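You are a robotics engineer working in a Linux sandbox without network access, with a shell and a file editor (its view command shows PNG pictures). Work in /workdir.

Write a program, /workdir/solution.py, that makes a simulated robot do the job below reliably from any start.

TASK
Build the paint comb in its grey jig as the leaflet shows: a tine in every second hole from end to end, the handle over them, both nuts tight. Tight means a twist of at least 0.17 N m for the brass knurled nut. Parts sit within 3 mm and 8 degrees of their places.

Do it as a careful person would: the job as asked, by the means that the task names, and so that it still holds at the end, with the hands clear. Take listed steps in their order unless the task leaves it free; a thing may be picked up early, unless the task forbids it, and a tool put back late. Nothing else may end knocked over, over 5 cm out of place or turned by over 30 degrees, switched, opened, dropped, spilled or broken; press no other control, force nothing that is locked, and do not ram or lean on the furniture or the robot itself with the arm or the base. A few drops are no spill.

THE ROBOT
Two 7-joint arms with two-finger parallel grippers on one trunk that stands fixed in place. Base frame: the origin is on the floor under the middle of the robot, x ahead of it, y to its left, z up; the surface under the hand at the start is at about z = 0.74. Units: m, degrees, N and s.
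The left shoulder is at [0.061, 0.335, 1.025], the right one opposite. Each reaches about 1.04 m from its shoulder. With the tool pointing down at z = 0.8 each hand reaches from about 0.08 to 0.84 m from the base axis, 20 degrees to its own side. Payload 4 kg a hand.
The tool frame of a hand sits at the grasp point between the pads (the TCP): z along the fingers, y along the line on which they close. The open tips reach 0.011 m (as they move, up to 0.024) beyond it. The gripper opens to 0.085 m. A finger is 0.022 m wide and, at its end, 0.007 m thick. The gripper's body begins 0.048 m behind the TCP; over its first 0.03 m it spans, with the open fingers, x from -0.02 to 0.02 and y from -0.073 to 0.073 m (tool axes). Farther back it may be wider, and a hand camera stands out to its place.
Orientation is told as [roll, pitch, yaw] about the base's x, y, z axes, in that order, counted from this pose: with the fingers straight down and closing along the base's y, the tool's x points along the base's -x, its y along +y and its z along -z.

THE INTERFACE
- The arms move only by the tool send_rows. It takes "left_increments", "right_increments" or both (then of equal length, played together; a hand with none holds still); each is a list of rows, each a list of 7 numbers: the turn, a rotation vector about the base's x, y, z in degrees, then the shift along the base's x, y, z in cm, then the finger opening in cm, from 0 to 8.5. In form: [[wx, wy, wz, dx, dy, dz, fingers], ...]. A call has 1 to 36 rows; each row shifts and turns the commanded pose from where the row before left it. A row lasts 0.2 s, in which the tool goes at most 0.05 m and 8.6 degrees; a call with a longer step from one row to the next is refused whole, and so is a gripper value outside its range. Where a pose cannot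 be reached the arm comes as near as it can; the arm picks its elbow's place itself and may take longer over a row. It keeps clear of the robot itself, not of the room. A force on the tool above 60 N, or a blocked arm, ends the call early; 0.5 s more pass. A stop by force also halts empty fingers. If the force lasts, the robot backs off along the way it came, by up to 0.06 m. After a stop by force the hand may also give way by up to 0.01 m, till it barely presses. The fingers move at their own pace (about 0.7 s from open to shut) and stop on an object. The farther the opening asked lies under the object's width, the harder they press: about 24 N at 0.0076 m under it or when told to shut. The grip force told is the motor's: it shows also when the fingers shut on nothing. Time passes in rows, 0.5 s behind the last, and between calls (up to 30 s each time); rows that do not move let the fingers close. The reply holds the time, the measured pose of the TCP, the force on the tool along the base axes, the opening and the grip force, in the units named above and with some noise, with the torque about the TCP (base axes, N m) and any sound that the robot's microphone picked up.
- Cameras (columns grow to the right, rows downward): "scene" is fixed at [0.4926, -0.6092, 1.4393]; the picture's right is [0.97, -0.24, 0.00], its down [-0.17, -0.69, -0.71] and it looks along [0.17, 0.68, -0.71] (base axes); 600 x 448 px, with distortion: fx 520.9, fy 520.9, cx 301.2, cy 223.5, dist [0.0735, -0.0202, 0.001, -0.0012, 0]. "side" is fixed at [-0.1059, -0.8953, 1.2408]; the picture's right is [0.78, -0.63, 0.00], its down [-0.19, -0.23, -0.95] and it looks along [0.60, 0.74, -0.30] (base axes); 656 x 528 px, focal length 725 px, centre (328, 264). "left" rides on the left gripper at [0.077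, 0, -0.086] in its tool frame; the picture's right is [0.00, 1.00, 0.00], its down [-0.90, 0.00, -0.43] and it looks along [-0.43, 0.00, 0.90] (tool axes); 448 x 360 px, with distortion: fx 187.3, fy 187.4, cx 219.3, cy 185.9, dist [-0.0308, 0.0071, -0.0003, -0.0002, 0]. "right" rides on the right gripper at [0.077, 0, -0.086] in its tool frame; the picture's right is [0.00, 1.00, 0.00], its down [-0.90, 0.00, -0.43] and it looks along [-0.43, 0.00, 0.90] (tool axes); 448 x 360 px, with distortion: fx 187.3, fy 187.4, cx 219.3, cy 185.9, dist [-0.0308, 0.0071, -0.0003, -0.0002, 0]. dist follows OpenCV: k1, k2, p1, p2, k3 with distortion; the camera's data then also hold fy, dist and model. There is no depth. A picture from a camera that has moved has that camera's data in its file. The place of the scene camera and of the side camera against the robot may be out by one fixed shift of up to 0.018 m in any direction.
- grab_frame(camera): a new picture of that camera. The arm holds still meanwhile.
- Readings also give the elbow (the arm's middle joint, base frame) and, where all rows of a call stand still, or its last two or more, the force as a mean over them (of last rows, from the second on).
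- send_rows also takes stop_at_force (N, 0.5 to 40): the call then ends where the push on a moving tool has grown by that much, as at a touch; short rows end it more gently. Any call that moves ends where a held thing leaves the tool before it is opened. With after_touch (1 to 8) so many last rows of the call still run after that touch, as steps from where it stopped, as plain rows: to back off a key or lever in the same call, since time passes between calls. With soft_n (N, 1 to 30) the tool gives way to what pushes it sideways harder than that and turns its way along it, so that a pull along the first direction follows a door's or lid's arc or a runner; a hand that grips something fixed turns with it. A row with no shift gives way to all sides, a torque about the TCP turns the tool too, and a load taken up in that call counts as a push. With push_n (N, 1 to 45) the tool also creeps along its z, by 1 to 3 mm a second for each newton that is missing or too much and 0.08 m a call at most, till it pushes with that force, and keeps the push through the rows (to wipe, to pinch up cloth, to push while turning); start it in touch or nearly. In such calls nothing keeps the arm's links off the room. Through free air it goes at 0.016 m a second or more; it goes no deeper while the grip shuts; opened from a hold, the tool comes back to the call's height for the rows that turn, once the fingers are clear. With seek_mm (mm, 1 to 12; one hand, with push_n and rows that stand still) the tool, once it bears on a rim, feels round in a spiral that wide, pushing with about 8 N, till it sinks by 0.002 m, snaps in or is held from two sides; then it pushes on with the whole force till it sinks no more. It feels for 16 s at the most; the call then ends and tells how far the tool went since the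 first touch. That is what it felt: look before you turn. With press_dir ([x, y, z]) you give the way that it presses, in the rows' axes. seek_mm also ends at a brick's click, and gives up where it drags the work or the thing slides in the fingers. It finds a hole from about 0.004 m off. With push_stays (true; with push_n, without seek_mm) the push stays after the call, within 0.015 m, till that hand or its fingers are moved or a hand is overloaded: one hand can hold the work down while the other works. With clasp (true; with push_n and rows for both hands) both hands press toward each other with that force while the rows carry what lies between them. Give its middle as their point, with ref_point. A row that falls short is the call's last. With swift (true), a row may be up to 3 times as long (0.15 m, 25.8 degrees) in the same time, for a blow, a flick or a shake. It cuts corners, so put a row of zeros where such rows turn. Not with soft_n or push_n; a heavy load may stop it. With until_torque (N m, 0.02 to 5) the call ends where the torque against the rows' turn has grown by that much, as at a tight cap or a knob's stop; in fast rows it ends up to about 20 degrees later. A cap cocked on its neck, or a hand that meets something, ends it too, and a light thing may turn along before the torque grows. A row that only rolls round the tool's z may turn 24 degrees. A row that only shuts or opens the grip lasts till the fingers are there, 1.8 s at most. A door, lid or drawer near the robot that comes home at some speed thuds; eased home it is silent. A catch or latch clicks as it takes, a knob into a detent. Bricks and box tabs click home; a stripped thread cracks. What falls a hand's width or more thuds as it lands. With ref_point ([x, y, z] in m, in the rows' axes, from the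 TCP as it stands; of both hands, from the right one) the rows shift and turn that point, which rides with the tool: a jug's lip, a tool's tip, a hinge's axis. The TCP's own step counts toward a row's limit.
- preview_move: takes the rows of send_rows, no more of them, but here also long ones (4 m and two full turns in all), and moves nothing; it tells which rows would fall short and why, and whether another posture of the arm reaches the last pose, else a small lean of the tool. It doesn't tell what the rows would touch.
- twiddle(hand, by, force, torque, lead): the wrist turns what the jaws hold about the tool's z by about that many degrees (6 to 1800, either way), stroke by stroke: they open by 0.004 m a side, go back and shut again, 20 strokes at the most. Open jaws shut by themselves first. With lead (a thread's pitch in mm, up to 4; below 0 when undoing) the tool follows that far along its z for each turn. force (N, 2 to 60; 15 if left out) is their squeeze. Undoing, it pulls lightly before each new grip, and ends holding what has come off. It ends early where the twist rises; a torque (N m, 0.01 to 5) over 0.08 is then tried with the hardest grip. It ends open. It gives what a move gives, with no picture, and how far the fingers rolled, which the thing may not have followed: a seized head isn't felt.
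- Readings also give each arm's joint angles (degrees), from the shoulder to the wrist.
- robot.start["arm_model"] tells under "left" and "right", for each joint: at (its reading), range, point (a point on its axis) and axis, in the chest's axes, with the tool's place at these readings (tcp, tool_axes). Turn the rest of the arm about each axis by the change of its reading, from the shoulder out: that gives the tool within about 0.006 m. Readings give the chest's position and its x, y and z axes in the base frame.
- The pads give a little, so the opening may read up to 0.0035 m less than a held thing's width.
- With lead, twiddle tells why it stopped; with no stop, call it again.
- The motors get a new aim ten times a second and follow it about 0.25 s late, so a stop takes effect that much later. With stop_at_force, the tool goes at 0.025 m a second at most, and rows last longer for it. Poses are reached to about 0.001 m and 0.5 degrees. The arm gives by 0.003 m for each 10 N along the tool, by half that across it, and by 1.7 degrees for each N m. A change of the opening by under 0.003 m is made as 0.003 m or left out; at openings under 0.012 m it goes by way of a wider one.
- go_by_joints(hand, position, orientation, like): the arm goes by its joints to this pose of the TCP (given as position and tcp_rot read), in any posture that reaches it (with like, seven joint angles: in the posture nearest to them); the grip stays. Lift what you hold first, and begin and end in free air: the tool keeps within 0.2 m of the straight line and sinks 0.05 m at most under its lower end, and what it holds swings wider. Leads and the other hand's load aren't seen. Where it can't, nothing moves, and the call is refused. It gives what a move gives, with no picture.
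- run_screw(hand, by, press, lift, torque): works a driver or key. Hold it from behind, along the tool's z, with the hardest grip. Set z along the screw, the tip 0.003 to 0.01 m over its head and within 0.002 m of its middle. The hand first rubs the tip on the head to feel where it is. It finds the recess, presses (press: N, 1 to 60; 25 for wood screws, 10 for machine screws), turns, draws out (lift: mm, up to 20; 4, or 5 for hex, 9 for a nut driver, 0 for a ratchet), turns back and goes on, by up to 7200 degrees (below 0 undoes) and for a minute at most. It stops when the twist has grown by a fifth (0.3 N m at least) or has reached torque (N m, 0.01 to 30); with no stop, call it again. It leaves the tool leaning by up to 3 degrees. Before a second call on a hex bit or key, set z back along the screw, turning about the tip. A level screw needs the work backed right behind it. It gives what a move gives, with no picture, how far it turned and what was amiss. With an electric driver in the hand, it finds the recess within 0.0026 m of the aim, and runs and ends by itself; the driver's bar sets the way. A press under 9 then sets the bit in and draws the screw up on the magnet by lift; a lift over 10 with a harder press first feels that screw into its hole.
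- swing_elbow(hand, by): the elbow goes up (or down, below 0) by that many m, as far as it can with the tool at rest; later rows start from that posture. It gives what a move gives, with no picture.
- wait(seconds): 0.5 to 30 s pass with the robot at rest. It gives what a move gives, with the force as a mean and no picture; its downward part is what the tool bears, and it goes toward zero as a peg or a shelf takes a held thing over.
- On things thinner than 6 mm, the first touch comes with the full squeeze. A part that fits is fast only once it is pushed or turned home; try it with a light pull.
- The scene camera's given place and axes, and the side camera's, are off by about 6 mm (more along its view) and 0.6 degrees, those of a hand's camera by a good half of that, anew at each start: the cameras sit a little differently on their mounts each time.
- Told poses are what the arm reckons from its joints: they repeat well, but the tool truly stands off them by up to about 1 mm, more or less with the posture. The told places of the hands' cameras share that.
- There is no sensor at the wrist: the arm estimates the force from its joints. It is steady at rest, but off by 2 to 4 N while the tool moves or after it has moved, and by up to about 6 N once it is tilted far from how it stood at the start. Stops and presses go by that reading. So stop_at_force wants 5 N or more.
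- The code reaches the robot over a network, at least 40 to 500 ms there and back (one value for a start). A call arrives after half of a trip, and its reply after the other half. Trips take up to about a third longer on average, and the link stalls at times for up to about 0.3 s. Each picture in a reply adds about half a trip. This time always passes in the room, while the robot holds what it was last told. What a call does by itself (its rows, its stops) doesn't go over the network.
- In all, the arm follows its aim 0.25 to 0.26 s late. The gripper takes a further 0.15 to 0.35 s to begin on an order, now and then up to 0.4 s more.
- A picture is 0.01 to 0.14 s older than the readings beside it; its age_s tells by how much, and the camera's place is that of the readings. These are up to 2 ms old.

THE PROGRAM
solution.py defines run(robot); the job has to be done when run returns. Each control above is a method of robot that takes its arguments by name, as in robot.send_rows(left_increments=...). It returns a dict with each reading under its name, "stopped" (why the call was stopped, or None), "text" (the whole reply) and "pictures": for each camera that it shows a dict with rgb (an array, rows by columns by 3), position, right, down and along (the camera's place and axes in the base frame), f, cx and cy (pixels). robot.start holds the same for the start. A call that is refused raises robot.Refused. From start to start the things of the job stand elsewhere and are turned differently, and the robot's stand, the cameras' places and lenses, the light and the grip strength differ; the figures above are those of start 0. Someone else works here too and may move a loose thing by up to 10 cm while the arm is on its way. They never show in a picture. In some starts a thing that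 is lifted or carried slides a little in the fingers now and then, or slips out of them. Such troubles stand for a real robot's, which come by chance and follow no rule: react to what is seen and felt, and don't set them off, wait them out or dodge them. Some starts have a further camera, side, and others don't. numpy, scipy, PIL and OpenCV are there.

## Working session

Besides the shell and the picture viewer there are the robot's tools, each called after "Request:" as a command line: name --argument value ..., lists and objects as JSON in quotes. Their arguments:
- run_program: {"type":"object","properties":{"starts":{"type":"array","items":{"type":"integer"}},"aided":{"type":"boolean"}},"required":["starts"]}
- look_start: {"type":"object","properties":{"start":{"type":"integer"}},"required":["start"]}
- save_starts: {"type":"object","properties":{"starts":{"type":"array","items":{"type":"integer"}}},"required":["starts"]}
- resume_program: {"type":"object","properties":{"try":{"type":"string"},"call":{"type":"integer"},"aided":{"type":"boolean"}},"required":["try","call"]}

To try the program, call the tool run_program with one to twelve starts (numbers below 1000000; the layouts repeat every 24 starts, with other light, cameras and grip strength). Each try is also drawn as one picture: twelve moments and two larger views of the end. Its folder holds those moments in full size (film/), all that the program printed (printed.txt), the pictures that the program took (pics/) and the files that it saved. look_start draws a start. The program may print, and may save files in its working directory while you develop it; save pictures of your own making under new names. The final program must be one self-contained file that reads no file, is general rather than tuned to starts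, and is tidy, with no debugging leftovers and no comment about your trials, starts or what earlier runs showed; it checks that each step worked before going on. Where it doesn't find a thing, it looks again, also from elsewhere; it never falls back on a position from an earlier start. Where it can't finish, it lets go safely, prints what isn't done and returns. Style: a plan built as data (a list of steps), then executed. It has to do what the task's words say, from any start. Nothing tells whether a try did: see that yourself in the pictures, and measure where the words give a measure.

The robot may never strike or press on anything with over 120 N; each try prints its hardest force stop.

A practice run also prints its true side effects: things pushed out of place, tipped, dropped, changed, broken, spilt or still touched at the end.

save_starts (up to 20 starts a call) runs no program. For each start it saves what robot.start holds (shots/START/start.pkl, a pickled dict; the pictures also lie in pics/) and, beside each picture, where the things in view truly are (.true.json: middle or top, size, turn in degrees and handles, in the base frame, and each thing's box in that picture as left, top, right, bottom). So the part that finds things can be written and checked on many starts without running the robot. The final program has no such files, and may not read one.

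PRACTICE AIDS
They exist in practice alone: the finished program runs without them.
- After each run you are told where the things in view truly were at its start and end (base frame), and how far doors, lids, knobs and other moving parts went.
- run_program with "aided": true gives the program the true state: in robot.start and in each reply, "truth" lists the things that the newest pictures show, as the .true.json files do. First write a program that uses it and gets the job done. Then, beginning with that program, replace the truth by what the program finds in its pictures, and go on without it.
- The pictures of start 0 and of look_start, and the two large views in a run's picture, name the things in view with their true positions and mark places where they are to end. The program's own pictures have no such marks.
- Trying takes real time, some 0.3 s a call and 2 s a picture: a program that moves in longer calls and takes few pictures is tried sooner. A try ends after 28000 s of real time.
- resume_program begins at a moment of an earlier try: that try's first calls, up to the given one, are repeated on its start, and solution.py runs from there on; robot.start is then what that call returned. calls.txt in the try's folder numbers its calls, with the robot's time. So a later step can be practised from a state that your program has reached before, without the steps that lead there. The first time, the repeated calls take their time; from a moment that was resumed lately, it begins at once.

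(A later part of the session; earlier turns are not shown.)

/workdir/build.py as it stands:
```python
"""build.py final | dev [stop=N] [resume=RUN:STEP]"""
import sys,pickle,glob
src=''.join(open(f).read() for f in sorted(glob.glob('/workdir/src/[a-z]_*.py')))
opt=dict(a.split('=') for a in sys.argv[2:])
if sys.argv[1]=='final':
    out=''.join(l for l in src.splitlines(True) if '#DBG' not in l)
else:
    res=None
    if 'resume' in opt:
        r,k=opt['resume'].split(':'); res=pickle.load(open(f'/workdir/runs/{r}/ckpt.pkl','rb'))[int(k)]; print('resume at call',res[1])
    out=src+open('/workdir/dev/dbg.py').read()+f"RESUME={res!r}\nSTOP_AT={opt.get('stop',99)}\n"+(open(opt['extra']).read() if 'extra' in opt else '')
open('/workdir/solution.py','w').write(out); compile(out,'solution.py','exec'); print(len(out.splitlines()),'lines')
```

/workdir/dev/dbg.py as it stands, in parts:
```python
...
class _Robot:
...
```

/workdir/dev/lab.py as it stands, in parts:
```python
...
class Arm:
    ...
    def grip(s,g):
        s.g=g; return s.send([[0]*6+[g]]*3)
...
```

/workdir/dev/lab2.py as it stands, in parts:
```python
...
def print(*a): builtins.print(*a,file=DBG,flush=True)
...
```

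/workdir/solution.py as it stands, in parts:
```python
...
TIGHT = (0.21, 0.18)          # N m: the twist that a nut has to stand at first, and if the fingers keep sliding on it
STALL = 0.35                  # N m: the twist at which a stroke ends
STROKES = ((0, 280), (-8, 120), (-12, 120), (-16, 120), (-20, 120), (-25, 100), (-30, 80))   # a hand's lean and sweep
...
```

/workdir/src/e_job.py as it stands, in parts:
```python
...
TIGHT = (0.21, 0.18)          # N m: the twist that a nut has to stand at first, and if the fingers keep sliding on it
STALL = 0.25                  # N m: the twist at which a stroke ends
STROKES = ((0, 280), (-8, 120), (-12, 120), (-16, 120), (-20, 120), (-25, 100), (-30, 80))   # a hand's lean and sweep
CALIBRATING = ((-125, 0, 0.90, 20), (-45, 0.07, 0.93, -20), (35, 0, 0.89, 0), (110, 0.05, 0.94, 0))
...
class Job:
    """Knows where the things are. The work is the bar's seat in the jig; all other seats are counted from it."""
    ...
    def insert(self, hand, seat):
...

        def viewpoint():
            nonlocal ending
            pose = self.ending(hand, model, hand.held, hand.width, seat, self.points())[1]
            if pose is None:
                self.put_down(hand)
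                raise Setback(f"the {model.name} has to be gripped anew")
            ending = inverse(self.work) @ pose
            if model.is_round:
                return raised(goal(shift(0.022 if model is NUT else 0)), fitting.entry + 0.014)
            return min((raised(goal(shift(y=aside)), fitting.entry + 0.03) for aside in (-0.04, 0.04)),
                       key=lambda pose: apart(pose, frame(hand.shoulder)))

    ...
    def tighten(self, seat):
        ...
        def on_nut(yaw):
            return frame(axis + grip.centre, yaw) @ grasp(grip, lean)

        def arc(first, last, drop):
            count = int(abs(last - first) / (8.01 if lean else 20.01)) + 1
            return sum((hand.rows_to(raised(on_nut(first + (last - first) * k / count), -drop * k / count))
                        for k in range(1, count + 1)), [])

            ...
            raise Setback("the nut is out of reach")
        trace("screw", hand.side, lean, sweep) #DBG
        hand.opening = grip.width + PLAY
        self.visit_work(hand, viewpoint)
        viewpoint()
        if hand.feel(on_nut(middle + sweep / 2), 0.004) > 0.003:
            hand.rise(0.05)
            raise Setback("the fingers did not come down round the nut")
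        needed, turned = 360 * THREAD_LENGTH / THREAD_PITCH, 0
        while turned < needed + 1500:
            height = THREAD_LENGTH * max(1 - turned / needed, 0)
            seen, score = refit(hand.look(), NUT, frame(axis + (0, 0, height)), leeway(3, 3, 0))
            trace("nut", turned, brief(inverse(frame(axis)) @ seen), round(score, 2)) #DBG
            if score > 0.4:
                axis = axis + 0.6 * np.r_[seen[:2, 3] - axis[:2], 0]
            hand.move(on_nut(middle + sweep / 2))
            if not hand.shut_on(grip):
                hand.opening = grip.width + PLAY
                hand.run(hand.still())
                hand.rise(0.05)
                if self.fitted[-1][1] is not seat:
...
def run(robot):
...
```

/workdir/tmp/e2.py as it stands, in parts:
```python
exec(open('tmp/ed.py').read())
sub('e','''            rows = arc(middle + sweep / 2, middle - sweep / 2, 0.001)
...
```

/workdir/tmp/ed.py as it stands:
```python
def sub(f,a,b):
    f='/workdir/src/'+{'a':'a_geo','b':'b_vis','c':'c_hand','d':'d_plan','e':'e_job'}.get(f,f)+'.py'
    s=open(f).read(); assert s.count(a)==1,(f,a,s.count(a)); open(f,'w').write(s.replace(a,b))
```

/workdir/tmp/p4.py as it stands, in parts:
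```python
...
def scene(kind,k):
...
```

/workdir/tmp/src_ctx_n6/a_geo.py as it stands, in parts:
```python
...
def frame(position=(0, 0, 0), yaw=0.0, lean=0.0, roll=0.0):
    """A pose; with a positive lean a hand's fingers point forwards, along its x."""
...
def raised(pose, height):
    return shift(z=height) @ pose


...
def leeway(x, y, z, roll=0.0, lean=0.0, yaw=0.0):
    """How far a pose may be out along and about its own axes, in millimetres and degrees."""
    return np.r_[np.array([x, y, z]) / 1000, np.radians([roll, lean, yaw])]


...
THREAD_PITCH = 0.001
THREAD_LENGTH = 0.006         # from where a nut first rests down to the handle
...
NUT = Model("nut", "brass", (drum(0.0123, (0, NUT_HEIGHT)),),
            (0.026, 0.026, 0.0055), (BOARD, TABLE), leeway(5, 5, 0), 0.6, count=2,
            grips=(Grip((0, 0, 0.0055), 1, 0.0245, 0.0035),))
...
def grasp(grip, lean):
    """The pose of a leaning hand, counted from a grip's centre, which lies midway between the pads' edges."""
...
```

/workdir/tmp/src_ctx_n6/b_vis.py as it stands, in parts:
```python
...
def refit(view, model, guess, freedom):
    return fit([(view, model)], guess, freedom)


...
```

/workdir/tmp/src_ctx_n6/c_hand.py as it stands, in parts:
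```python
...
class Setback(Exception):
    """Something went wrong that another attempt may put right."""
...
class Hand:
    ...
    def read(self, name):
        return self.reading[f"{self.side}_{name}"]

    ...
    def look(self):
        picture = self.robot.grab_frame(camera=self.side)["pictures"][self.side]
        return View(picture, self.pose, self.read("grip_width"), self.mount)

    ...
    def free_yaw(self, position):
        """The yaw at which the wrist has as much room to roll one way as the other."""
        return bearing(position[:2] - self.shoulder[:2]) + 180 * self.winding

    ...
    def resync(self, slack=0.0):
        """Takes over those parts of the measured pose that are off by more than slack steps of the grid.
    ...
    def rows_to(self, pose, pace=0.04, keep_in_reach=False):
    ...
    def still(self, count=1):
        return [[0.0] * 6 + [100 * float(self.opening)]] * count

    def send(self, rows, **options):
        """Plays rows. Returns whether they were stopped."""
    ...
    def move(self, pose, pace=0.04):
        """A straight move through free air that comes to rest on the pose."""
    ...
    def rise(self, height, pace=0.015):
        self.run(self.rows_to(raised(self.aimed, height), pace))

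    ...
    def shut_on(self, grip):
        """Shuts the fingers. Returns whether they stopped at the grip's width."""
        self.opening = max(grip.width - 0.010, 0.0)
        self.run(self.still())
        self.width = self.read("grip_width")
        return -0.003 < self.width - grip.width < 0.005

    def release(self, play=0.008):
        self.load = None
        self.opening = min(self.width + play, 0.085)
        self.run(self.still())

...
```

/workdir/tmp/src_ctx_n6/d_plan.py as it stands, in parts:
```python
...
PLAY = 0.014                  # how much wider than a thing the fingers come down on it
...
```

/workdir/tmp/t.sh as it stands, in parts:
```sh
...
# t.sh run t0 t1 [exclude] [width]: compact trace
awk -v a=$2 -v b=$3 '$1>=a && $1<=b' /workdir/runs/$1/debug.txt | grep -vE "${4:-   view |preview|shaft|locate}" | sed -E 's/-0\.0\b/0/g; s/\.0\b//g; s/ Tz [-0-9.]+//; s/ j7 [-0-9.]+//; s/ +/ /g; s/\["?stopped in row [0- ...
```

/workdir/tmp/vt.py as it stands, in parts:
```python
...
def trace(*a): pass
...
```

```bash
cd /workdir; cat dev/nutlab.py | cut -c1-200 | head -40; echo ------; cat dev/nutlab2.py | cut -c1-200 | head -30; grep -l "torque=" dev/*.py; ls runs | cut -c1-3 | uniq | tr '\n' ' '; grep -l "twiddle" runs/0[0-3]*/calls.txt | cut -d/ -f2 | cut -c1-3 | uniq -c | tr '\n' ' '
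```

```text
import numpy as np
def run(robot):
    S={'r':robot.start,'g':1.45}
    def look(tag):
        p=robot.grab_frame(camera='scene'); T=p.get('truth') or []; r=S['r']
        T=[t for t in T if t['name'].split()[-1] in('handle','nut','bar') and t['centre'][1]>.2]
        print(tag,np.round(np.array(r['left_position'])*1e3,1).tolist(),r['left_ft_force'],'STOP' if r['stopped'] else '',' '.join('%s%s/%s'%(t['name'].split()[-1],np.round(np.array(t['centre'])*1e3).
    def go(dx,dy,dz,n=1,tag='',**o):
        S['r']=robot.send_rows(left_increments=[[0,0,0,dx/10/n,dy/10/n,dz/10/n,S['g']]]*n+([] if o else [[0,0,0,0,0,0,S['g']]]),**o); look(tag or 'd(%g %g %g)'%(dx,dy,dz))
    look('start')
    script(go,S)
------
import numpy as np
def run(robot):
    S={'r':robot.start,'g':1.45,'aim':np.array([627,345,873.])}; rg=np.random.default_rng(SEED)
    pos=lambda: np.array(S['r']['left_position'])*1e3
    def truth():
        T=robot.grab_frame(camera='scene').get('truth') or []
        d={t['name'].split()[-1]:t for t in T if t['centre'][1]>.15 and 'board' not in t['name']}
        d['yaws']={round((t['centre'][1]-.25)/.035):t['yaw'] for t in T if t['name'].endswith('tine')}
        return d
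    def go(to,pace=4,turn=0,still=1,**o):
        d=np.array(to,float)-S['aim']; n=max(int(np.ceil(max(np.linalg.norm(d)/pace,abs(turn)/8))),1)
        if turn: o['ref_point']=[.001,0,-.0215]
        S['r']=robot.send_rows(left_increments=[[0,0,turn/n,*(d/10/n),S['g']]]*n+[[0,0,0,0,0,0,S['g']]]*(0 if 'stop_at_force' in o else still),**o)
        S['aim']=pos() if S['r']['stopped'] else np.array(to,float); return S['r']['stopped']
    T0=truth()
    for k in range(N):
        c=np.array(T0['bar']['centre'][:2])*1e3+(-1,94)
        p=np.round(c+rg.uniform(-1,1,2)*(0.8,0.8)+(0,.5),1); go((*p,873),still=2)
        if METHOD=='C': go((*p,852),2,stop_at_force=8)
        elif METHOD=='P':
            go((*p,862),2,stop_at_force=8)
            if pos()[2]<864: go((*p,852),1,stop_at_force=8)
        else:
            go((*p,862.5),2,stop_at_force=8)
            if pos()[2]<864.5: S['g']=3.24; go(S['aim'],still=2)
        at=pos(); T=truth()
        dy=[abs((T['yaws'][i]-T0['yaws'][i]+180)%360-180) for i in T['yaws'] if i in T0['yaws']]
        line='%d off %s z %.1f nut %s/%s bar %s handle %s spin %s'%(k,np.round(at[:2]-c,1),at[2],round(T['nut']['centre'][2]*1e3),T['nut']['tilt'],T['bar']['tilt'],T['handle']['tilt'],round(max(dy,def
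        if at[2]<864.5:
            if METHOD=='R':
dev/e4.py
dev/e5.py
dev/e7.py
dev/e8.py
dev/e9.py
003 004 005 006 007 008 009 010 011 012 013 014 015 016 017 018 019 020 021 022 023 024 025 026 027 028 029 030 031 032 033 034 035 036 037 038 039 040 041 042 043 044 045 046 047 048 049 050 051 052 053 054 055 056 057 058 059       1 007       1 014       1 015       4 020       2 021       1 023       6 024      12 025      11 032 
```

```bash
cd /workdir; for f in dev/e7.py dev/e8.py dev/e9.py; do echo "== $f"; cut -c1-220 $f | head -16; done; for r in runs/007* runs/011* runs/012* runs/013* runs/014* runs/015*; do echo "== $r $(wc -l < $r/printed.txt)"; done; cut -c1-220 runs/014*/printed.txt | tail -30
```

```text
== dev/e7.py
def exp(lab,L,R):
    L.g=1.5; L.yaw=0
    for k in range(5):
        L.grip(3.3)
        L.send([[0,0,22.5,0,0,0,3.3]]*12+[[0]*6+[3.3]]*2); L.look('back')
        L.grip(1.5); tight=False
        for j in range(3):
            r=L.send([[0,0,-7.5,0,0,0,1.5]]*12+[[0]*6+[1.5]]*2,push_n=4,until_torque=0.2)
            if r['stopped']: tight=True; break
        if tight: break
    L.send([[0]*6+[1.5]]*3); L.look('seat')
    for j in range(10):
        r=L.send([[0,0,-2,0,0,0,1.5]]*2+[[0]*6+[1.5]]*3)
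    L.grip(3.3); L.look('end')
== dev/e8.py
def exp(lab,L,R):
    L.g=3.3; L.yaw=0; G=2.2
    L.send([[0]*6+[3.3]]+[[0,0,24,0,0,0.025,3.3]]*13)
    for k in range(5):
        r=L.send([[0]*6+[G]]+[[0,0,-24,0,0,-0.0066,G]]*13+[[0]*6+[3.3]]+[[0,0,24,0,0,0,3.3]]*13,until_torque=0.35)
        if r['stopped']: break
        L.look('back')
    for k in range(3):
        L.send([[0]*6+[G]])
        for j in range(15):
            r=L.send([[0,0,-10,0,0,0,G]]*2+[[0]*6+[G]]*1)
            if L.ang[0]<20 or 'heard' in r['text']: break
        L.send([[0]*6+[3.3]]); L.look('open')
        if 'heard' in r['text'] or r['left_torque'][2]>0.25: break
        L.go(L.p,312)
== dev/e9.py
def exp(lab,L,R):
    def tr():
        L.look('b'); print([(t['name'][:5],t['centre'],t['yaw']) for t in lab.log[-1]['reply']['truth'] if t['name'].endswith(('jig','handle')) or 'nut' in t['name'] and t['centre'][2]>.8])
    for q in (.25,.3,.35,.45,.6,.8,1.2):
        r=lab.last=lab.r.twiddle(hand='left',by=90,lead=1.0,torque=q); L.sync(); L.say('tw %.2f'%q); tr()
        if 'crack' in r['text']: break
== runs/007_start1 64
== runs/011_start1 44
== runs/012_start16 19
== runs/012_start21 19
== runs/012_start4 19
== runs/013_start24 0
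== runs/013_start27 0
== runs/013_start29 0
== runs/013_start30 0
== runs/013_start32 0
== runs/013_start33 0
== runs/013_start38 0
== runs/013_start41 0
== runs/013_start42 20
== runs/013_start46 0
== runs/013_start47 0
== runs/013_start52 0
== runs/014_start1 0
== runs/015_start1 0
```

```bash
cd /workdir; grep -l "tw 0\." runs/*/printed.txt; cut -c1-260 runs/007_start1/printed.txt | tail -14; echo; cut -c1-200 runs/011_start1/printed.txt | tail -14; python - <<'EOF'
import pickle,glob,json
print(open(glob.glob('shots/*/pics/*scene.true.json')[0]).read()[:700] if glob.glob('shots/*/pics/*scene.true.json') else glob.glob('shots/*/*')[:10])
EOF
```

```text
left_elbow: [0.3969, 0.333, 1.277]
right_position: [0.4491, -0.2994, 0.9197]
right_tcp_rot: [0.0, 0.1, -89.9]
right_ft_force: [0.3, 0.9, -0.1]
right_mean force: [0.25, 0.9, -0.09]
right_torque: [0.0, 0.12, -0.04]
right_grip_width: 0.0403
right_grasp_force: 0.0
right_joint angles: [-30.7, 27.8, -49.1, 106.7, 24.8, 56.8, 60.9]
right_elbow: [0.2209, -0.435, 1.3991]
chest position: [0.0001, -0.0002, 1.0248]
chest axes: [[1.0, 0.0, 0.0], [0.0, 1.0, 0.0], [0.0, 0.0, 1.0]]
fingers rolled: 720.0
strokes: 6

 l 252.5 [0.6787, 0.2461, 0.8511] [0.0, 0.0, -107.4] F [0.0, 2.9, 2.6] T [-0.44, -0.14, 0.23] w 0.0245 17.5 j4,7 61.8 -44.9 
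 l 253.8 [0.6789, 0.2458, 0.8511] [0.0, 0.0, -127.8] F [-1.1, -0.3, 5.1] T [0.0, -0.11, -0.04] w 0.0248 19.1 j4,7 61.5 -24.7 
 l 255.1 [0.679, 0.2457, 0.8511] [0.0, 0.0, -147.9] F [-0.5, 0.0, 3.4] T [-0.3, -0.36, 0.13] w 0.0248 17.6 j4,7 61.6 -4.6 
 l 256.4 [0.6784, 0.2454, 0.8511] [0.0, 0.0, -167.9] F [-1.4, 0.5, 4.1] T [0.07, -0.11, 0.0] w 0.0245 17.7 j4,7 61.7 15.2 
 l 257.7 [0.6783, 0.2454, 0.851] [0.0, 0.0, 172.5] F [1.0, -2.2, 2.7] T [-0.01, 0.05, 0.09] w 0.0248 18.9 j4,7 61.8 34.8 
 l 259.0 [0.6783, 0.2455, 0.8511] [0.0, -0.1, 152.2] F [-1.2, 1.1, 3.5] T [-0.29, -0.22, 0.09] w 0.0245 17.2 j4,7 61.7 54.8 
 l 260.3 [0.6783, 0.2455, 0.8511] [0.0, 0.0, 132.1] F [-1.7, 1.0, 3.8] T [-0.24, -0.3, 0.04] w 0.0248 18.3 j4,7 61.8 74.8 
 l 261.6 [0.6781, 0.2459, 0.8511] [0.0, 0.0, 112.5] F [-1.4, 2.0, 3.1] T [-0.27, -0.33, 0.17] w 0.0248 19.1 j4,7 61.9 94.4 
 l 262.9 [0.6783, 0.245, 0.851] [-0.2, 0.1, 92.1] F [-0.2, -0.7, 3.5] T [-0.27, -0.12, 0.08] w 0.0241 17.0 j4,7 62.1 114.5 
 l 264.2 [0.6783, 0.246, 0.8511] [-0.2, -0.1, 72.3] F [-0.9, 0.2, 2.5] T [-0.03, -0.3, 0.1] w 0.0248 18.5 j4,7 62.2 134.1 
 l 265.5 [0.6779, 0.2451, 0.8511] [-0.1, -0.1, 52.2] F [-2.2, -1.4, 2.7] T [-0.16, -0.1, 0.14] w 0.0245 16.8 j4,7 62.1 153.7 
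 l 266.8 [0.6783, 0.2454, 0.851] [0.0, 0.0, 32.1] F [0.9, 0.0, 5.7] T [-0.29, 0.19, 0.06] w 0.0248 18.0 j4,7 61.7 173.2 
 l 268.6 [0.6787, 0.2457, 0.8509] [0.1, -0.3, 12.4] F [-1.7, 0.8, 2.5] T [-0.34, -0.21, 0.23] w 0.0248 18.4 j4,7 61.2 175.0 
 l 269.9 [0.6789, 0.247, 0.85] [0.1, -0.3, 12.2] F [-1.08, 1.46, 2.75] T [-0.23, 0.0, 0.08] w 0.0328 0.1 j4,7 61.3 175.3 
{"time_s": 0.0, "things": [{"name": "grey comb jig", "centre": [0.624, 0.044, 0.77], "size": [0.27, 0.1, 0.061], "yaw": -173.0, "tilt": 0, "foot_top_z": [0.74, 0.801], "box": [230, 177, 331, 220]}, {"name": "drilled comb bar", "centre": [0.611, 0.322, 0.772], "size": [0.22, 0.028, 0.047], "yaw": 168.0, "tilt": 0, "foot_top_z": [0.749, 0.796], "box": [207, 254, 293, 306]}, {"name": "green-headed tine", "centre": [0.528, -0.155, 0.78], "size": [0.013, 0.013, 0.059], "yaw": -90.0, "tilt": 0, "foot_top_z": [0.751, 0.81], "box": [330, 144, 335, 150]}, {"name": "green-headed tine", "centre": [0.578, -0.155, 0.78], "size": [0.013, 0.013, 0.059], "yaw": -90.0, "tilt": 0, "foot_top_z": [0.751, 0.81],
```

```bash
cd /workdir; cat > tmp/e3.py <<'EOF'
exec(open('tmp/ed.py').read())
sub('e','STALL = 0.25 ','STALL = 0.35 ')
sub('e','''        needed, turned = 360 * THREAD_LENGTH / THREAD_PITCH, 0
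        while turned < needed + 1500:
            height = THREAD_LENGTH * max(1 - turned / needed, 0)
            seen, score = refit(hand.look(), NUT, frame(axis + (0, 0, height)), leeway(3, 3, 0))
            trace("nut", turned, brief''','''        while self.to_turn > -1500:
            height = max(self.to_turn, 0) / 360 * THREAD_PITCH
            seen, score = refit(hand.look(), NUT, frame(axis + (0, 0, height)), leeway(3, 3, 0))
            trace("nut", round(self.to_turn), brief''')
EOF
sed -n '/    def tighten/,/    def withdraw/p' src/e_job.py | tail -48
```

```text
            if all(hand.reaches(on_nut(hand.free_yaw(axis) + k * sweep / 2)) for k in (-1, 0, 1)):
                break
        else:
            raise Setback("the nut is out of reach")
        trace("screw", hand.side, lean, sweep) #DBG
        hand.opening = grip.width + PLAY
        self.visit_work(hand, viewpoint)
        viewpoint()
        if hand.feel(on_nut(middle + sweep / 2), 0.004) > 0.003:
            hand.rise(0.05)
            raise Setback("the fingers did not come down round the nut")
        needed, turned = 360 * THREAD_LENGTH / THREAD_PITCH, 0
        while turned < needed + 1500:
            height = THREAD_LENGTH * max(1 - turned / needed, 0)
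            seen, score = refit(hand.look(), NUT, frame(axis + (0, 0, height)), leeway(3, 3, 0))
            trace("nut", turned, brief(inverse(frame(axis)) @ seen), round(score, 2)) #DBG
            if score > 0.4:
                axis = axis + 0.6 * np.r_[seen[:2, 3] - axis[:2], 0]
            hand.move(on_nut(middle + sweep / 2))
            if not hand.shut_on(grip):
                hand.opening = grip.width + PLAY
                hand.run(hand.still())
                hand.rise(0.05)
                if self.fitted[-1][1] is not seat:
                    self.lost[NUT] = self.work @ self.fitted.pop()[1]
                raise Setback("the fingers did not shut on the nut")
            self.fitted[-1] = NUT, seat
            stalled = hand.send(arc(middle + sweep / 2, middle - sweep / 2, 0.001), until_torque=STALL)
            turned += middle + sweep / 2 - hand.aim[3]
            hand.opening = grip.width + 0.009
            checking = turned > needed + (-200 if stalled else 100)
            hand.run(hand.still() + arc(hand.aim[3], middle + (15 if checking else sweep / 2), 0))
            if checking:
                torque = float(np.interp(turned - needed, (400, 1000), TIGHT))
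                hand.reading = self.robot.twiddle(hand=hand.side, by=30, force=30, torque=torque, lead=1)
                trace_call(hand, 0, {}) #DBG
                hand.resync()
                if "twist" in (hand.reading["stopped"] or ""):
                    break
                hand.run(hand.rows_to(on_nut(hand.aim[3])) + arc(hand.aim[3], middle + sweep / 2, 0))
        else:
            hand.rise(0.05)
            raise Setback("the nut does not get tight")
        hand.rise(0.03)
        if not self.sits(hand, NUT, seat):
            raise Setback("the nut is tight, but not down on the handle")

    def withdraw(self):
```

```bash
cd /workdir; cat > tmp/e3.py <<'EOF'
exec(open('tmp/ed.py').read())
sub('e','STALL = 0.25 ','STALL = 0.35 ')
sub('e','''        def viewpoint():
            nonlocal axis, middle
''','''        def height():
            return (self.fitted[-1][1] - seat)[2, 3]

        def viewpoint():
            nonlocal axis, middle
''')
sub('e','''        needed, turned = 360 * THREAD_LENGTH / THREAD_PITCH, 0
        while turned < needed + 1500:
            height = THREAD_LENGTH * max(1 - turned / needed, 0)
            seen, score = refit(hand.look(), NUT, frame(axis + (0, 0, height)), leeway(3, 3, 0))
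            trace("nut", turned, brief''','''        to_turn = 360 * height() / THREAD_PITCH
        while to_turn > -1500:
            seen, score = refit(hand.look(), NUT, frame(axis + (0, 0, height())), leeway(3, 3, 0))
            trace("nut", round(2160 - to_turn), brief''')
sub('e','''                if self.fitted[-1][1] is not seat:
''','''                if np.isclose(height(), THREAD_LENGTH):     # its thread has not taken, so it may have fallen off
''')
sub('e','''            self.fitted[-1] = NUT, seat
            stalled = hand.send(arc(middle + sweep / 2, middle - sweep / 2, 0.001), until_torque=STALL)
            turned += middle + sweep / 2 - hand.aim[3]
            hand.opening = grip.width + 0.009
            checking = turned > needed + (-200 if stalled else 100)
''','''            stalled = hand.send(arc(middle + sweep / 2, middle - sweep / 2, 0.001), until_torque=STALL)
            to_turn -= max(middle + sweep / 2 - hand.aim[3], 10)
            self.fitted[-1] = NUT, raised(seat, max(to_turn, 0) / 360 * THREAD_PITCH)
            hand.opening = grip.width + 0.009
            checking = to_turn < (200 if stalled else -100)
''')
sub('e','np.interp(turned - needed, (400, 1000), TIGHT)','np.interp(-to_turn, (400, 1000), TIGHT)')
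EOF
python tmp/e3.py; cat > dev/curvelab.py <<'EOF'

# ---- torque curve lab: after the standard tightening, undo a little and measure nut angle against torque
def nut_yaw(job,near):
    for cam in ('left','scene'):
        T=[t for t in job.robot.grab_frame(camera=cam).get('truth') or [] if t['name'].endswith('nut') and np.hypot(*(np.array(t['centre'][:2])-near[:2]))<.02]
        if T: return T[0]['yaw'],T[0]['centre'][2]
_sits=Job.sits
def sits(job,hand,model,seat):
    near=(job.work@seat)[:3,3]; hand.rise(-0.03); hand.move(hand.aimed)
    trace('CURVE standard',nut_yaw(job,near))
    def tw(by,q,force=30):
        hand.reading=job.robot.twiddle(hand=hand.side,by=by,force=force,lead=1 if by>0 else -1,**({'torque':q} if q else {})); hand.resync()
        trace('CURVE',by,q,nut_yaw(job,near),[l for l in hand.reading['text'].split('\n') if l.startswith(('fingers','stop','heard'))])
    for q in (.17,.21,.25,.3): tw(30,q)
    tw(-70,0.8,40); hand.opening=0.036; hand.run(hand.still()); trace('CURVE undone',nut_yaw(job,near))
    for q in (.05,.09,.12,.15,.17,.19,.21,.25,.3,.35,.45,.6): tw(90,q)
    hand.rise(0.03); return True
Job.sits=sits
EOF
python build.py dev resume=057_start1445:11 stop=12 extra=dev/curvelab.py
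```

```text
resume at call 190
1943 lines
```

Request:
resume_program --try "057_start1445" --call 190 --aided true

```text
start 1445: the program ran to its end; ended at 680 s after 88 calls; force stops 0; side effects: none; picture: runs/060_start1445/film.png
truly, at the start (base frame, m): grey comb jig middle [0.668, 0.065, 0.77], turned 166.0 degrees; drilled comb bar middle [0.632, 0.348, 0.772], turned 172.0 degrees; green-headed tine middle [0.578, -0.105, 0.78], turned -90.0 degrees; green-headed tine middle [0.628, -0.105, 0.78], turned -90.0 degrees; green-headed tine middle [0.678, -0.105, 0.78], turned -90.0 degrees; green-headed tine middle [0.728, -0.105, 0.78], turned -90.0 degrees; green-headed tine middle [0.778, -0.105, 0.78], turned -90.0 degrees; teal comb handle middle [0.664, 0.543, 0.771], turned 177.0 degrees; brass knurled nut middle [0.628, -0.195, 0.754], turned -90.0 degrees; brass knurled nut middle [0.742, -0.064, 0.754], turned -54.0 degrees; comb bar board middle [0.662, 0.449, 0.744], turned -100.0 degrees; comb tine board middle [0.678, -0.15, 0.769], turned -90.0 degrees
truly, at the end (base frame, m): grey comb jig middle [0.668, 0.065, 0.77], turned 166.0 degrees; drilled comb bar middle [0.667, 0.065, 0.815], turned 166.0 degrees; green-headed tine middle [0.599, 0.082, 0.789], turned -93.0 degrees; green-headed tine middle [0.634, 0.073, 0.789], turned -89.0 degrees; green-headed tine middle [0.668, 0.065, 0.789], turned -67.0 degrees; green-headed tine middle [0.702, 0.057, 0.789], turned -63.0 degrees; green-headed tine middle [0.736, 0.049, 0.789], turned -90.0 degrees; teal comb handle middle [0.667, 0.066, 0.83], turned 166.0 degrees; brass knurled nut middle [0.628, -0.195, 0.754], turned -90.0 degrees; brass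 knurled nut middle [0.576, 0.088, 0.832], turned -33.0 degrees; comb bar board middle [0.662, 0.449, 0.744], turned -100.0 degrees
The comb is built.
```

```bash
cd /workdir; grep -E " nut [0-9]|stopped|rolled|SETBACK|CURVE|Error" runs/060_start1445/debug.txt | sed -E 's/ +/ /g; s/e\[[^]]*\]//; s/j7 [-0-9.]+//; s/\([0-9.]+ [0-9.]+ [0-9.]+\|/(/; s/\(left hand\).*//; s/the twist at the wrist rose.*/TWIST/' | cut -c1-170
```

```text
 333.6 #194 nut 0 (0.0 0.0 0.0) 0.9
 348.6 #200 nut 280 (0.0 0.0 0.0) 0.99
 363.0 #205 nut 560 (-0.3 0.4 4.4|0.0 0.0 0.0) 0.99
 376.0 #210 nut 840 (0.0 0.0 0.0) 0.88
 389.1 #215 nut 1119 (-0.2 -0.2 2.9|0.0 0.0 0.0) 0.9
 402.3 #220 nut 1399 (0.0 0.0 0.0) 0.77
 416.4 #225 nut 1679 (0.0 -0.3 1.3|0.0 0.0 0.0) 0.75
 430.0 #230 nut 1959 (0.0 0.0 0.0) 0.79
 438.6 #234 l 14 (73.0 -0.0 -0.1)  F [-1.6, 1.1, 1.8] Tz -0.19 w 0.0244 38.6  [stopped in row 12 
 453.4 #236 l 0 (163.9 0.1 0.1)  F [1.68, 0.5, 0.49] Tz -0.04 w 0.0372 0.0  [fingers rolled: 2.0, strokes: 2, stopped: TWIST
 457.4 #240 CURVE standard (-30.0, 0.832)
 469.7 #242 CURVE 30 0.17 (-31.0, 0.832) [fingers rolled: 1.0, stopped: TWIST
 482.4 #244 CURVE 30 0.21 (-31.0, 0.832) [fingers rolled: 2.0, stopped: TWIST
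 495.3 #246 CURVE 30 0.25 (-31.0, 0.832) [fingers rolled: 1.0, stopped: TWIST
 508.1 #248 CURVE 30 0.3 (-32.0, 0.832) [fingers rolled: 2.0, stopped: TWIST
 516.7 #250 CURVE -70 0.8 (27.0, 0.833) [fingers rolled: -70.0]
 518.1 #252 CURVE undone (27.0, 0.833)
 533.0 #254 CURVE 90 0.05 (-8.0, 0.832) [fingers rolled: 32.0, stopped: TWIST
 545.9 #256 CURVE 90 0.09 (-14.0, 0.832) [fingers rolled: 2.0, stopped: TWIST
 558.6 #258 CURVE 90 0.12 (-17.0, 0.832) [fingers rolled: 2.0, stopped: TWIST
 571.2 #260 CURVE 90 0.15 (-20.0, 0.832) [fingers rolled: 2.0, stopped: TWIST
 584.2 #262 CURVE 90 0.17 (-23.0, 0.832) [fingers rolled: 2.0, stopped: TWIST
 597.1 #264 CURVE 90 0.19 (-26.0, 0.832) [fingers rolled: 2.0, stopped: TWIST
 609.8 #266 CURVE 90 0.21 (-29.0, 0.832) [fingers rolled: 2.0, stopped: TWIST
 622.5 #268 CURVE 90 0.25 (-31.0, 0.832) [fingers rolled: 2.0, stopped: TWIST
 635.8 #270 CURVE 90 0.3 (-32.0, 0.832) [fingers rolled: 2.0, stopped: TWIST
 648.7 #272 CURVE 90 0.35 (-32.0, 0.832) [fingers rolled: 2.0, stopped: TWIST
 664.8 #274 CURVE 90 0.45 (-32.0, 0.832) [fingers rolled: 49.0, stopped: TWIST
 674.4 #276 CURVE 90 0.6 (-33.0, 0.832) [fingers rolled: 90.0]
```

```bash
cd /workdir; cat > dev/curvelab2.py <<'EOF'

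# ---- undo the nut a little by a stroke, then do the standard check only, and read the nut's angle
def nut_yaw(job,near):
    for cam in (job.hand.side,'scene'):
        T=[t for t in job.robot.grab_frame(camera=cam).get('truth') or [] if t['name'].endswith('nut') and np.hypot(*(np.array(t['centre'][:2])-near[:2]))<.02]
        if T: return T[0]['yaw'],T[0]['centre'][2]
def sits(job,hand,model,seat):
    grip=NUT.grips[0]; axis=(job.work@seat)[:3,3]; lean=round(hand.aim[4]); middle=hand.free_yaw(axis)
    on=lambda yaw: frame(axis+grip.centre,yaw)@grasp(grip,lean)
    def arc(a,b):
        n=int(abs(b-a)/8)+1
        return sum((hand.rows_to(on(a+(b-a)*k/n)) for k in range(1,n+1)),[])
    hand.move(raised(on(middle),0.03)); hand.move(on(middle))
    trace('CURVE standard',lean,nut_yaw(job,axis))
    for back in (30,40,50,60,45,35):
        hand.opening=grip.width+0.009; hand.run(hand.still()+arc(hand.aim[3],middle-back/2))
        seen,score=refit(hand.look(),NUT,frame(axis),leeway(3,3,0))
        if score>.4: axis=axis+0.8*np.r_[seen[:2,3]-axis[:2],0]
        hand.move(on(middle-back/2)); hand.shut_on(grip); hand.run(arc(middle-back/2,middle+back/2))
        hand.opening=grip.width+0.009; hand.run(hand.still()+arc(middle+back/2,middle+15))
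        trace('CURVE undone',nut_yaw(job,axis))
        for k in range(4):
            hand.reading=job.robot.twiddle(hand=hand.side,by=30,force=30,torque=0.21,lead=1); hand.resync()
            trace('CURVE',nut_yaw(job,axis),[l for l in hand.reading['text'].split('\n') if l.startswith(('fingers','stop','heard'))])
            hand.run(hand.rows_to(on(hand.aim[3]))+arc(hand.aim[3],middle+15))
            if hand.reading['stopped'] or 0: pass
            if 'twist' in _last['stopped']: break
    hand.rise(0.03); return True
_last={'stopped':''}
_ga=_Robot.__getattr__
def _g(s,k):
    f=_ga(s,k)
    def call(**kw):
        r=f(**kw)
        if k=='twiddle': _last['stopped']=r['stopped'] or ''
        return r
    return call
_Robot.__getattr__=_g
Job.sits=sits
EOF
python build.py dev resume=057_start1445:13 extra=dev/curvelab2.py
```

```text
resume at call 260
1964 lines
```

Request:
resume_program --try "057_start1445" --call 260 --aided true

```text
start 1445: the program ran to its end; ended at 996 s after 212 calls; force stops 0; side effects: none; picture: runs/061_start1445/film.png
truly, at the start (base frame, m): grey comb jig middle [0.668, 0.065, 0.77], turned 166.0 degrees; drilled comb bar middle [0.632, 0.348, 0.772], turned 172.0 degrees; green-headed tine middle [0.578, -0.105, 0.78], turned -90.0 degrees; green-headed tine middle [0.628, -0.105, 0.78], turned -90.0 degrees; green-headed tine middle [0.678, -0.105, 0.78], turned -90.0 degrees; green-headed tine middle [0.728, -0.105, 0.78], turned -90.0 degrees; green-headed tine middle [0.778, -0.105, 0.78], turned -90.0 degrees; teal comb handle middle [0.664, 0.543, 0.771], turned 177.0 degrees; brass knurled nut middle [0.628, -0.195, 0.754], turned -90.0 degrees; brass knurled nut middle [0.742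, -0.064, 0.754], turned -54.0 degrees; comb bar board middle [0.662, 0.449, 0.744], turned -100.0 degrees; comb tine board middle [0.678, -0.15, 0.769], turned -90.0 degrees
truly, at the end (base frame, m): grey comb jig middle [0.668, 0.065, 0.77], turned 166.0 degrees; drilled comb bar middle [0.668, 0.065, 0.815], turned 166.0 degrees; green-headed tine middle [0.6, 0.081, 0.789], turned -138.0 degrees; green-headed tine middle [0.634, 0.073, 0.789], turned -29.0 degrees; green-headed tine middle [0.668, 0.064, 0.789], turned 176.0 degrees; green-headed tine middle [0.702, 0.056, 0.789], turned -27.0 degrees; green-headed tine middle [0.736, 0.048, 0.789], turned -107.0 degrees; teal comb handle middle [0.669, 0.064, 0.83], turned 166.0 degrees; brass knurled nut middle [0.759, 0.042, 0.832], turned -108.0 degrees; brass knurled nut middle [0.577, 0.087, 0.832], turned -33.0 degrees; comb bar board middle [0.662, 0.449, 0.744], turned -100.0 degrees
The comb is built.
```

```bash
cd /workdir; grep -E "SETBACK|CURVE|Error" runs/061_start1445/debug.txt | sed -E 's/ +/ /g; s/e\[[^]]*\]//; s/j7 [-0-9.]+//; s/\([0-9.]+ [0-9.]+ [0-9.]+\|/(/; s/\(left hand\).*//; s/the twist at the wrist rose.*/TWIST/' | cut -c1-170
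```

```text
 805.3 #398 CURVE standard -25 (-116.0, 0.832)
 813.5 #405 CURVE undone (-86.0, 0.832)
 826.8 #407 CURVE (-105.0, 0.832) [fingers rolled: 12.0, stopped: TWIST
 837.9 #415 CURVE undone (-65.0, 0.833)
 844.6 #417 CURVE (-92.0, 0.832) [fingers rolled: 30.0]
 859.9 #420 CURVE (-104.0, 0.832) [fingers rolled: 11.0, stopped: TWIST
 871.0 #428 CURVE undone (-54.0, 0.833)
 877.7 #430 CURVE (-81.0, 0.833) [fingers rolled: 30.0]
 893.7 #433 CURVE (-108.0, 0.832) [fingers rolled: 12.0, stopped: TWIST
 906.5 #441 CURVE undone (-47.0, 0.833)
 914.2 #443 CURVE (-77.0, 0.833) [fingers rolled: 30.0]
 930.1 #446 CURVE (-107.0, 0.832) [fingers rolled: 12.0, stopped: TWIST
 941.5 #454 CURVE undone (-74.0, 0.833)
 948.3 #456 CURVE (-102.0, 0.832) [fingers rolled: 30.0]
 963.2 #459 CURVE (-112.0, 0.832) [fingers rolled: 2.0, stopped: TWIST
 974.8 #467 CURVE undone (-81.0, 0.833)
 988.0 #469 CURVE (-108.0, 0.832) [fingers rolled: 11.0, stopped: TWIST
```

```bash
cd /workdir; cat > tmp/e4.py <<'EOF'
exec(open('tmp/ed.py').read())
sub('e','''            raise Setback("the nut does not get tight")
        hand.rise(0.03)
''','''            raise Setback("the nut does not get tight")
        hand.move(on_nut(hand.aim[3]))
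        hand.shut_on(grip)
        hand.run(arc(hand.aim[3], hand.aim[3] - NIP, 0) + hand.still())
        hand.release()
        hand.rise(0.03)
''')
sub('e','''STROKES = (''','''NIP = 20                      # the last turn of a nut that has stood the twist
STROKES = (''')
EOF
python tmp/e4.py; python - <<'EOF'
s=open('/workdir/dev/curvelab2.py').read()
s=s.replace("            if 'twist' in _last['stopped']: break\n","""            if 'twist' in _last['stopped']: break
        hand.move(on(hand.aim[3])); hand.shut_on(grip); hand.run(arc(hand.aim[3],hand.aim[3]-NIP)+hand.still()); hand.release(); trace('CURVE nipped',nut_yaw(job,axis))
""").replace("(30,40,50,60,45,35)","(40,50,60,45)")
open('/workdir/dev/curvelab2.py','w').write(s)
EOF
python build.py dev resume=057_start1445:13 extra=dev/curvelab2.py
```

```text
resume at call 260
1970 lines
```

Request:
resume_program --try "057_start1445" --call 260 --aided true

```text
start 1445: the program ran to its end; ended at 1369 s after 372 calls; force stops 0; side effects: none; picture: runs/062_start1445/film.png
truly, at the start (base frame, m): grey comb jig middle [0.668, 0.065, 0.77], turned 166.0 degrees; drilled comb bar middle [0.632, 0.348, 0.772], turned 172.0 degrees; green-headed tine middle [0.578, -0.105, 0.78], turned -90.0 degrees; green-headed tine middle [0.628, -0.105, 0.78], turned -90.0 degrees; green-headed tine middle [0.678, -0.105, 0.78], turned -90.0 degrees; green-headed tine middle [0.728, -0.105, 0.78], turned -90.0 degrees; green-headed tine middle [0.778, -0.105, 0.78], turned -90.0 degrees; teal comb handle middle [0.664, 0.543, 0.771], turned 177.0 degrees; brass knurled nut middle [0.628, -0.195, 0.754], turned -90.0 degrees; brass knurled nut middle [0.742, -0.064, 0.754], turned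 -54.0 degrees; comb bar board middle [0.662, 0.449, 0.744], turned -100.0 degrees; comb tine board middle [0.678, -0.15, 0.769], turned -90.0 degrees
truly, at the end (base frame, m): grey comb jig middle [0.668, 0.065, 0.77], turned 166.0 degrees; drilled comb bar middle [0.669, 0.066, 0.815], turned 166.0 degrees; green-headed tine middle [0.6, 0.082, 0.789], turned -20.0 degrees; green-headed tine middle [0.635, 0.074, 0.789], turned 32.0 degrees; green-headed tine middle [0.669, 0.065, 0.789], turned 121.0 degrees; green-headed tine middle [0.703, 0.057, 0.789], turned 147.0 degrees; green-headed tine middle [0.737, 0.049, 0.789], turned -82.0 degrees; teal comb handle middle [0.67, 0.065, 0.83], turned 166.0 degrees; brass knurled nut middle [0.76, 0.043, 0.832], turned -90.0 degrees; brass knurled nut middle [0.578, 0.088, 0.832], turned -33.0 degrees; comb bar board middle [0.662, 0.449, 0.744], turned -100.0 degrees
tighten the second nut: the left arm fell short
tighten the second nut: the left arm was stopped: stopped in row 1 (left hand): the held thing left the tool; the commanded pose is now the measured one
The comb is built.
```

```bash
cd /workdir; grep -E "SETBACK|CURVE|Error" runs/062_start1445/debug.txt | sed -E 's/ +/ /g; s/the twist at the wrist rose.*/TWIST/' | cut -c1-170
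```

```text
 800.9 #394 CURVE standard -25 (-119.0, 0.832)
 810.5 #401 CURVE undone (-82.0, 0.833)
 823.9 #403 CURVE (-105.0, 0.832) [fingers rolled: 11.0, stopped: TWIST
 831.9 #409 CURVE nipped (-113.0, 0.832)
 840.8 #416 CURVE undone (-74.0, 0.833)
 866.1 #418 CURVE (-88.0, 0.832) [fingers rolled: 18.0, stopped: the grip shut on nothing]
 884.7 #421 CURVE (-54.0, 0.833) [fingers rolled: 1.0, stopped: the grip shut on nothing]
 892.8 #424 CURVE (-81.0, 0.833) [fingers rolled: 30.0]
 908.4 #427 CURVE (-110.0, 0.832) [fingers rolled: 18.0, stopped: TWIST
 916.4 #433 CURVE nipped (-117.0, 0.832)
 926.2 #440 CURVE undone (-71.0, 0.833)
 933.1 #442 CURVE (-99.0, 0.832) [fingers rolled: 30.0]
 949.6 #445 CURVE (-104.0, 0.832) [fingers rolled: 11.0, stopped: TWIST
 957.4 #451 CURVE nipped (-111.0, 0.832)
 966.4 #458 CURVE undone (-75.0, 0.833)
 992.8 #460 CURVE (-103.0, 0.832) [fingers rolled: 12.0, stopped: the grip shut on nothing]
 998.1 #463 CURVE (-86.0, 0.832) [fingers rolled: 0.0, stopped: the jaws are shut, and hold nothing]
1002.1 #466 CURVE (-81.0, 0.833) [fingers rolled: 0.0, stopped: the grip shut on nothing]
1006.7 #469 CURVE (-94.0, 0.832) [fingers rolled: 0.0, stopped: the grip shut on nothing]
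1012.9 #473 SETBACK tighten the second nut the left arm fell short 
1050.7 #492 CURVE standard -25 (-118.0, 0.832)
1059.3 #499 CURVE undone (-81.0, 0.833)
1072.8 #501 CURVE (-108.0, 0.832) [fingers rolled: 11.0, stopped: TWIST
1080.8 #507 CURVE nipped (-117.0, 0.832)
1090.1 #514 CURVE undone (-76.0, 0.833)
1117.0 #516 CURVE (-104.0, 0.832) [fingers rolled: 11.0, stopped: the grip shut on nothing]
1122.0 #519 CURVE (-77.0, 0.833) [fingers rolled: 0.0, stopped: the grip shut on nothing]
1125.5 #522 CURVE (-80.0, 0.833) [fingers rolled: 0.0, stopped: the grip shut on nothing]
1130.7 #525 CURVE (-83.0, 0.832) [fingers rolled: 0.0, stopped: the grip shut on nothing]
1139.2 #531 SETBACK tighten the second nut the left arm was stopped: stopped in row 1 (left hand): the held thing left the tool; the commanded pose is now the measured on
1182.4 #552 CURVE standard -25 (-118.0, 0.832)
1191.2 #559 CURVE undone (-81.0, 0.833)
1205.2 #561 CURVE (-107.0, 0.832) [fingers rolled: 11.0, stopped: TWIST
1213.0 #567 CURVE nipped (-114.0, 0.832)
1222.3 #574 CURVE undone (-74.0, 0.833)
1229.1 #576 CURVE (-102.0, 0.832) [fingers rolled: 30.0]
1243.9 #579 CURVE (-111.0, 0.832) [fingers rolled: 2.0, stopped: TWIST
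1251.4 #585 CURVE nipped (-117.0, 0.832)
1260.8 #592 CURVE undone (-70.0, 0.833)
1267.5 #594 CURVE (-98.0, 0.832) [fingers rolled: 30.0]
1283.3 #597 CURVE (-103.0, 0.832) [fingers rolled: 8.0, stopped: TWIST
1291.0 #603 CURVE nipped (-111.0, 0.832)
1301.6 #611 CURVE undone (-76.0, 0.833)
1326.7 #613 CURVE (-104.0, 0.832) [fingers rolled: 11.0, stopped: the grip shut on nothing]
1344.9 #616 CURVE (-72.0, 0.833) [fingers rolled: 1.0, stopped: the grip shut on nothing]
1349.3 #619 CURVE (-71.0, 0.833) [fingers rolled: 0.0, stopped: the grip shut on nothing]
1353.2 #622 CURVE (-70.0, 0.833) [fingers rolled: 0.0, stopped: the grip shut on nothing]
1363.1 #630 CURVE nipped (-90.0, 0.832)
```

```bash
cd /workdir; cat > tmp/e5.py <<'EOF'
exec(open('tmp/ed.py').read())
sub('e','''        def viewpoint():
            nonlocal axis, middle
''','''        def break_off(reason):
            hand.opening = grip.width + PLAY
            hand.run(hand.still())
            hand.rise(0.05)
            raise Setback(reason)

        def viewpoint():
            nonlocal axis, middle
''')
sub('e','''            hand.rise(0.05)
            raise Setback("the fingers did not come down round the nut")
''','''            break_off("the fingers did not come down round the nut")
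''')
sub('e','''                hand.opening = grip.width + PLAY
                hand.run(hand.still())
                hand.rise(0.05)
                if np.isclose''','''                if np.isclose''')
sub('e','''                raise Setback("the fingers did not shut on the nut")
            stalled = hand.send(''','''                break_off("the fingers did not shut on the nut")
            hand.send(''')
sub('e','max(middle + sweep / 2 - hand.aim[3], 10)','max(middle + sweep / 2 - hand.aim[3], 20)')
sub('e','checking = to_turn < (200 if stalled else -100)','checking = to_turn < -100')
sub('e','''                    break
                hand.run(hand.rows_to(on_nut''','''                    break
                if "nothing" in (hand.reading["stopped"] or ""):
                    break_off("the fingers came off the nut")
                hand.run(hand.rows_to(on_nut''')
sub('e','''            hand.rise(0.05)
            raise Setback("the nut does not get tight")
''','''            break_off("the nut does not get tight")
''')
EOF
python tmp/e5.py; sed -n '/    def tighten/,/    def withdraw/p' src/e_job.py
```

```text
    def tighten(self, seat):
        """Runs a nut down its stud, stroke by stroke, till it stands a twist."""
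        def on_nut(yaw):
            return frame(axis + grip.centre, yaw) @ grasp(grip, lean)

        def arc(first, last, drop):
            count = int(abs(last - first) / (8.01 if lean else 20.01)) + 1
            return sum((hand.rows_to(raised(on_nut(first + (last - first) * k / count), -drop * k / count))
                        for k in range(1, count + 1)), [])

        def height():
            return (self.fitted[-1][1] - seat)[2, 3]

        def break_off(reason):
            hand.opening = grip.width + PLAY
            hand.run(hand.still())
            hand.rise(0.05)
            raise Setback(reason)

        def viewpoint():
            nonlocal axis, middle
            axis = (self.work @ seat)[:3, 3]
            middle = hand.free_yaw(axis)
            return raised(on_nut(middle + sweep / 2), 0.05)

        if self.fitted[-1][0] is not NUT or apart(self.fitted[-1][1], seat) > 0.01:
            self.fit_part(NUT, raised(seat, THREAD_LENGTH))
        grip, axis, middle = NUT.grips[0], (self.work @ seat)[:3, 3], 0
        hands = sorted(self.hands.values(), key=lambda hand: hand is not self.hand)
        for (lean, sweep), hand in product(STROKES, hands):
            if all(hand.reaches(on_nut(hand.free_yaw(axis) + k * sweep / 2)) for k in (-1, 0, 1)):
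                break
        else:
            raise Setback("the nut is out of reach")
        trace("screw", hand.side, lean, sweep) #DBG
        hand.opening = grip.width + PLAY
        self.visit_work(hand, viewpoint)
        viewpoint()
        if hand.feel(on_nut(middle + sweep / 2), 0.004) > 0.003:
            break_off("the fingers did not come down round the nut")
        to_turn = 360 * height() / THREAD_PITCH
        while to_turn > -1500:
            seen, score = refit(hand.look(), NUT, frame(axis + (0, 0, height())), leeway(3, 3, 0))
            trace("nut", round(2160 - to_turn), brief(inverse(frame(axis)) @ seen), round(score, 2)) #DBG
            if score > 0.4:
                axis = axis + 0.6 * np.r_[seen[:2, 3] - axis[:2], 0]
            hand.move(on_nut(middle + sweep / 2))
            if not hand.shut_on(grip):
                if np.isclose(height(), THREAD_LENGTH):     # its thread has not taken, so it may have fallen off
                    self.lost[NUT] = self.work @ self.fitted.pop()[1]
                break_off("the fingers did not shut on the nut")
            hand.send(arc(middle + sweep / 2, middle - sweep / 2, 0.001), until_torque=STALL)
            to_turn -= max(middle + sweep / 2 - hand.aim[3], 20)
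            self.fitted[-1] = NUT, raised(seat, max(to_turn, 0) / 360 * THREAD_PITCH)
            hand.opening = grip.width + 0.009
            checking = to_turn < -100
            hand.run(hand.still() + arc(hand.aim[3], middle + (15 if checking else sweep / 2), 0))
            if checking:
                torque = float(np.interp(-to_turn, (400, 1000), TIGHT))
                hand.reading = self.robot.twiddle(hand=hand.side, by=30, force=30, torque=torque, lead=1)
                trace_call(hand, 0, {}) #DBG
                hand.resync()
                if "twist" in (hand.reading["stopped"] or ""):
                    break
                if "nothing" in (hand.reading["stopped"] or ""):
                    break_off("the fingers came off the nut")
                hand.run(hand.rows_to(on_nut(hand.aim[3])) + arc(hand.aim[3], middle + sweep / 2, 0))
        else:
            break_off("the nut does not get tight")
        hand.move(on_nut(hand.aim[3]))
        hand.shut_on(grip)
        hand.run(arc(hand.aim[3], hand.aim[3] - NIP, 0) + hand.still())
        hand.release()
        hand.rise(0.03)
        if not self.sits(hand, NUT, seat):
            raise Setback("the nut is tight, but not down on the handle")

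    def withdraw(self):
```

```bash
cd /workdir; python build.py dev
```

```text
1933 lines
```

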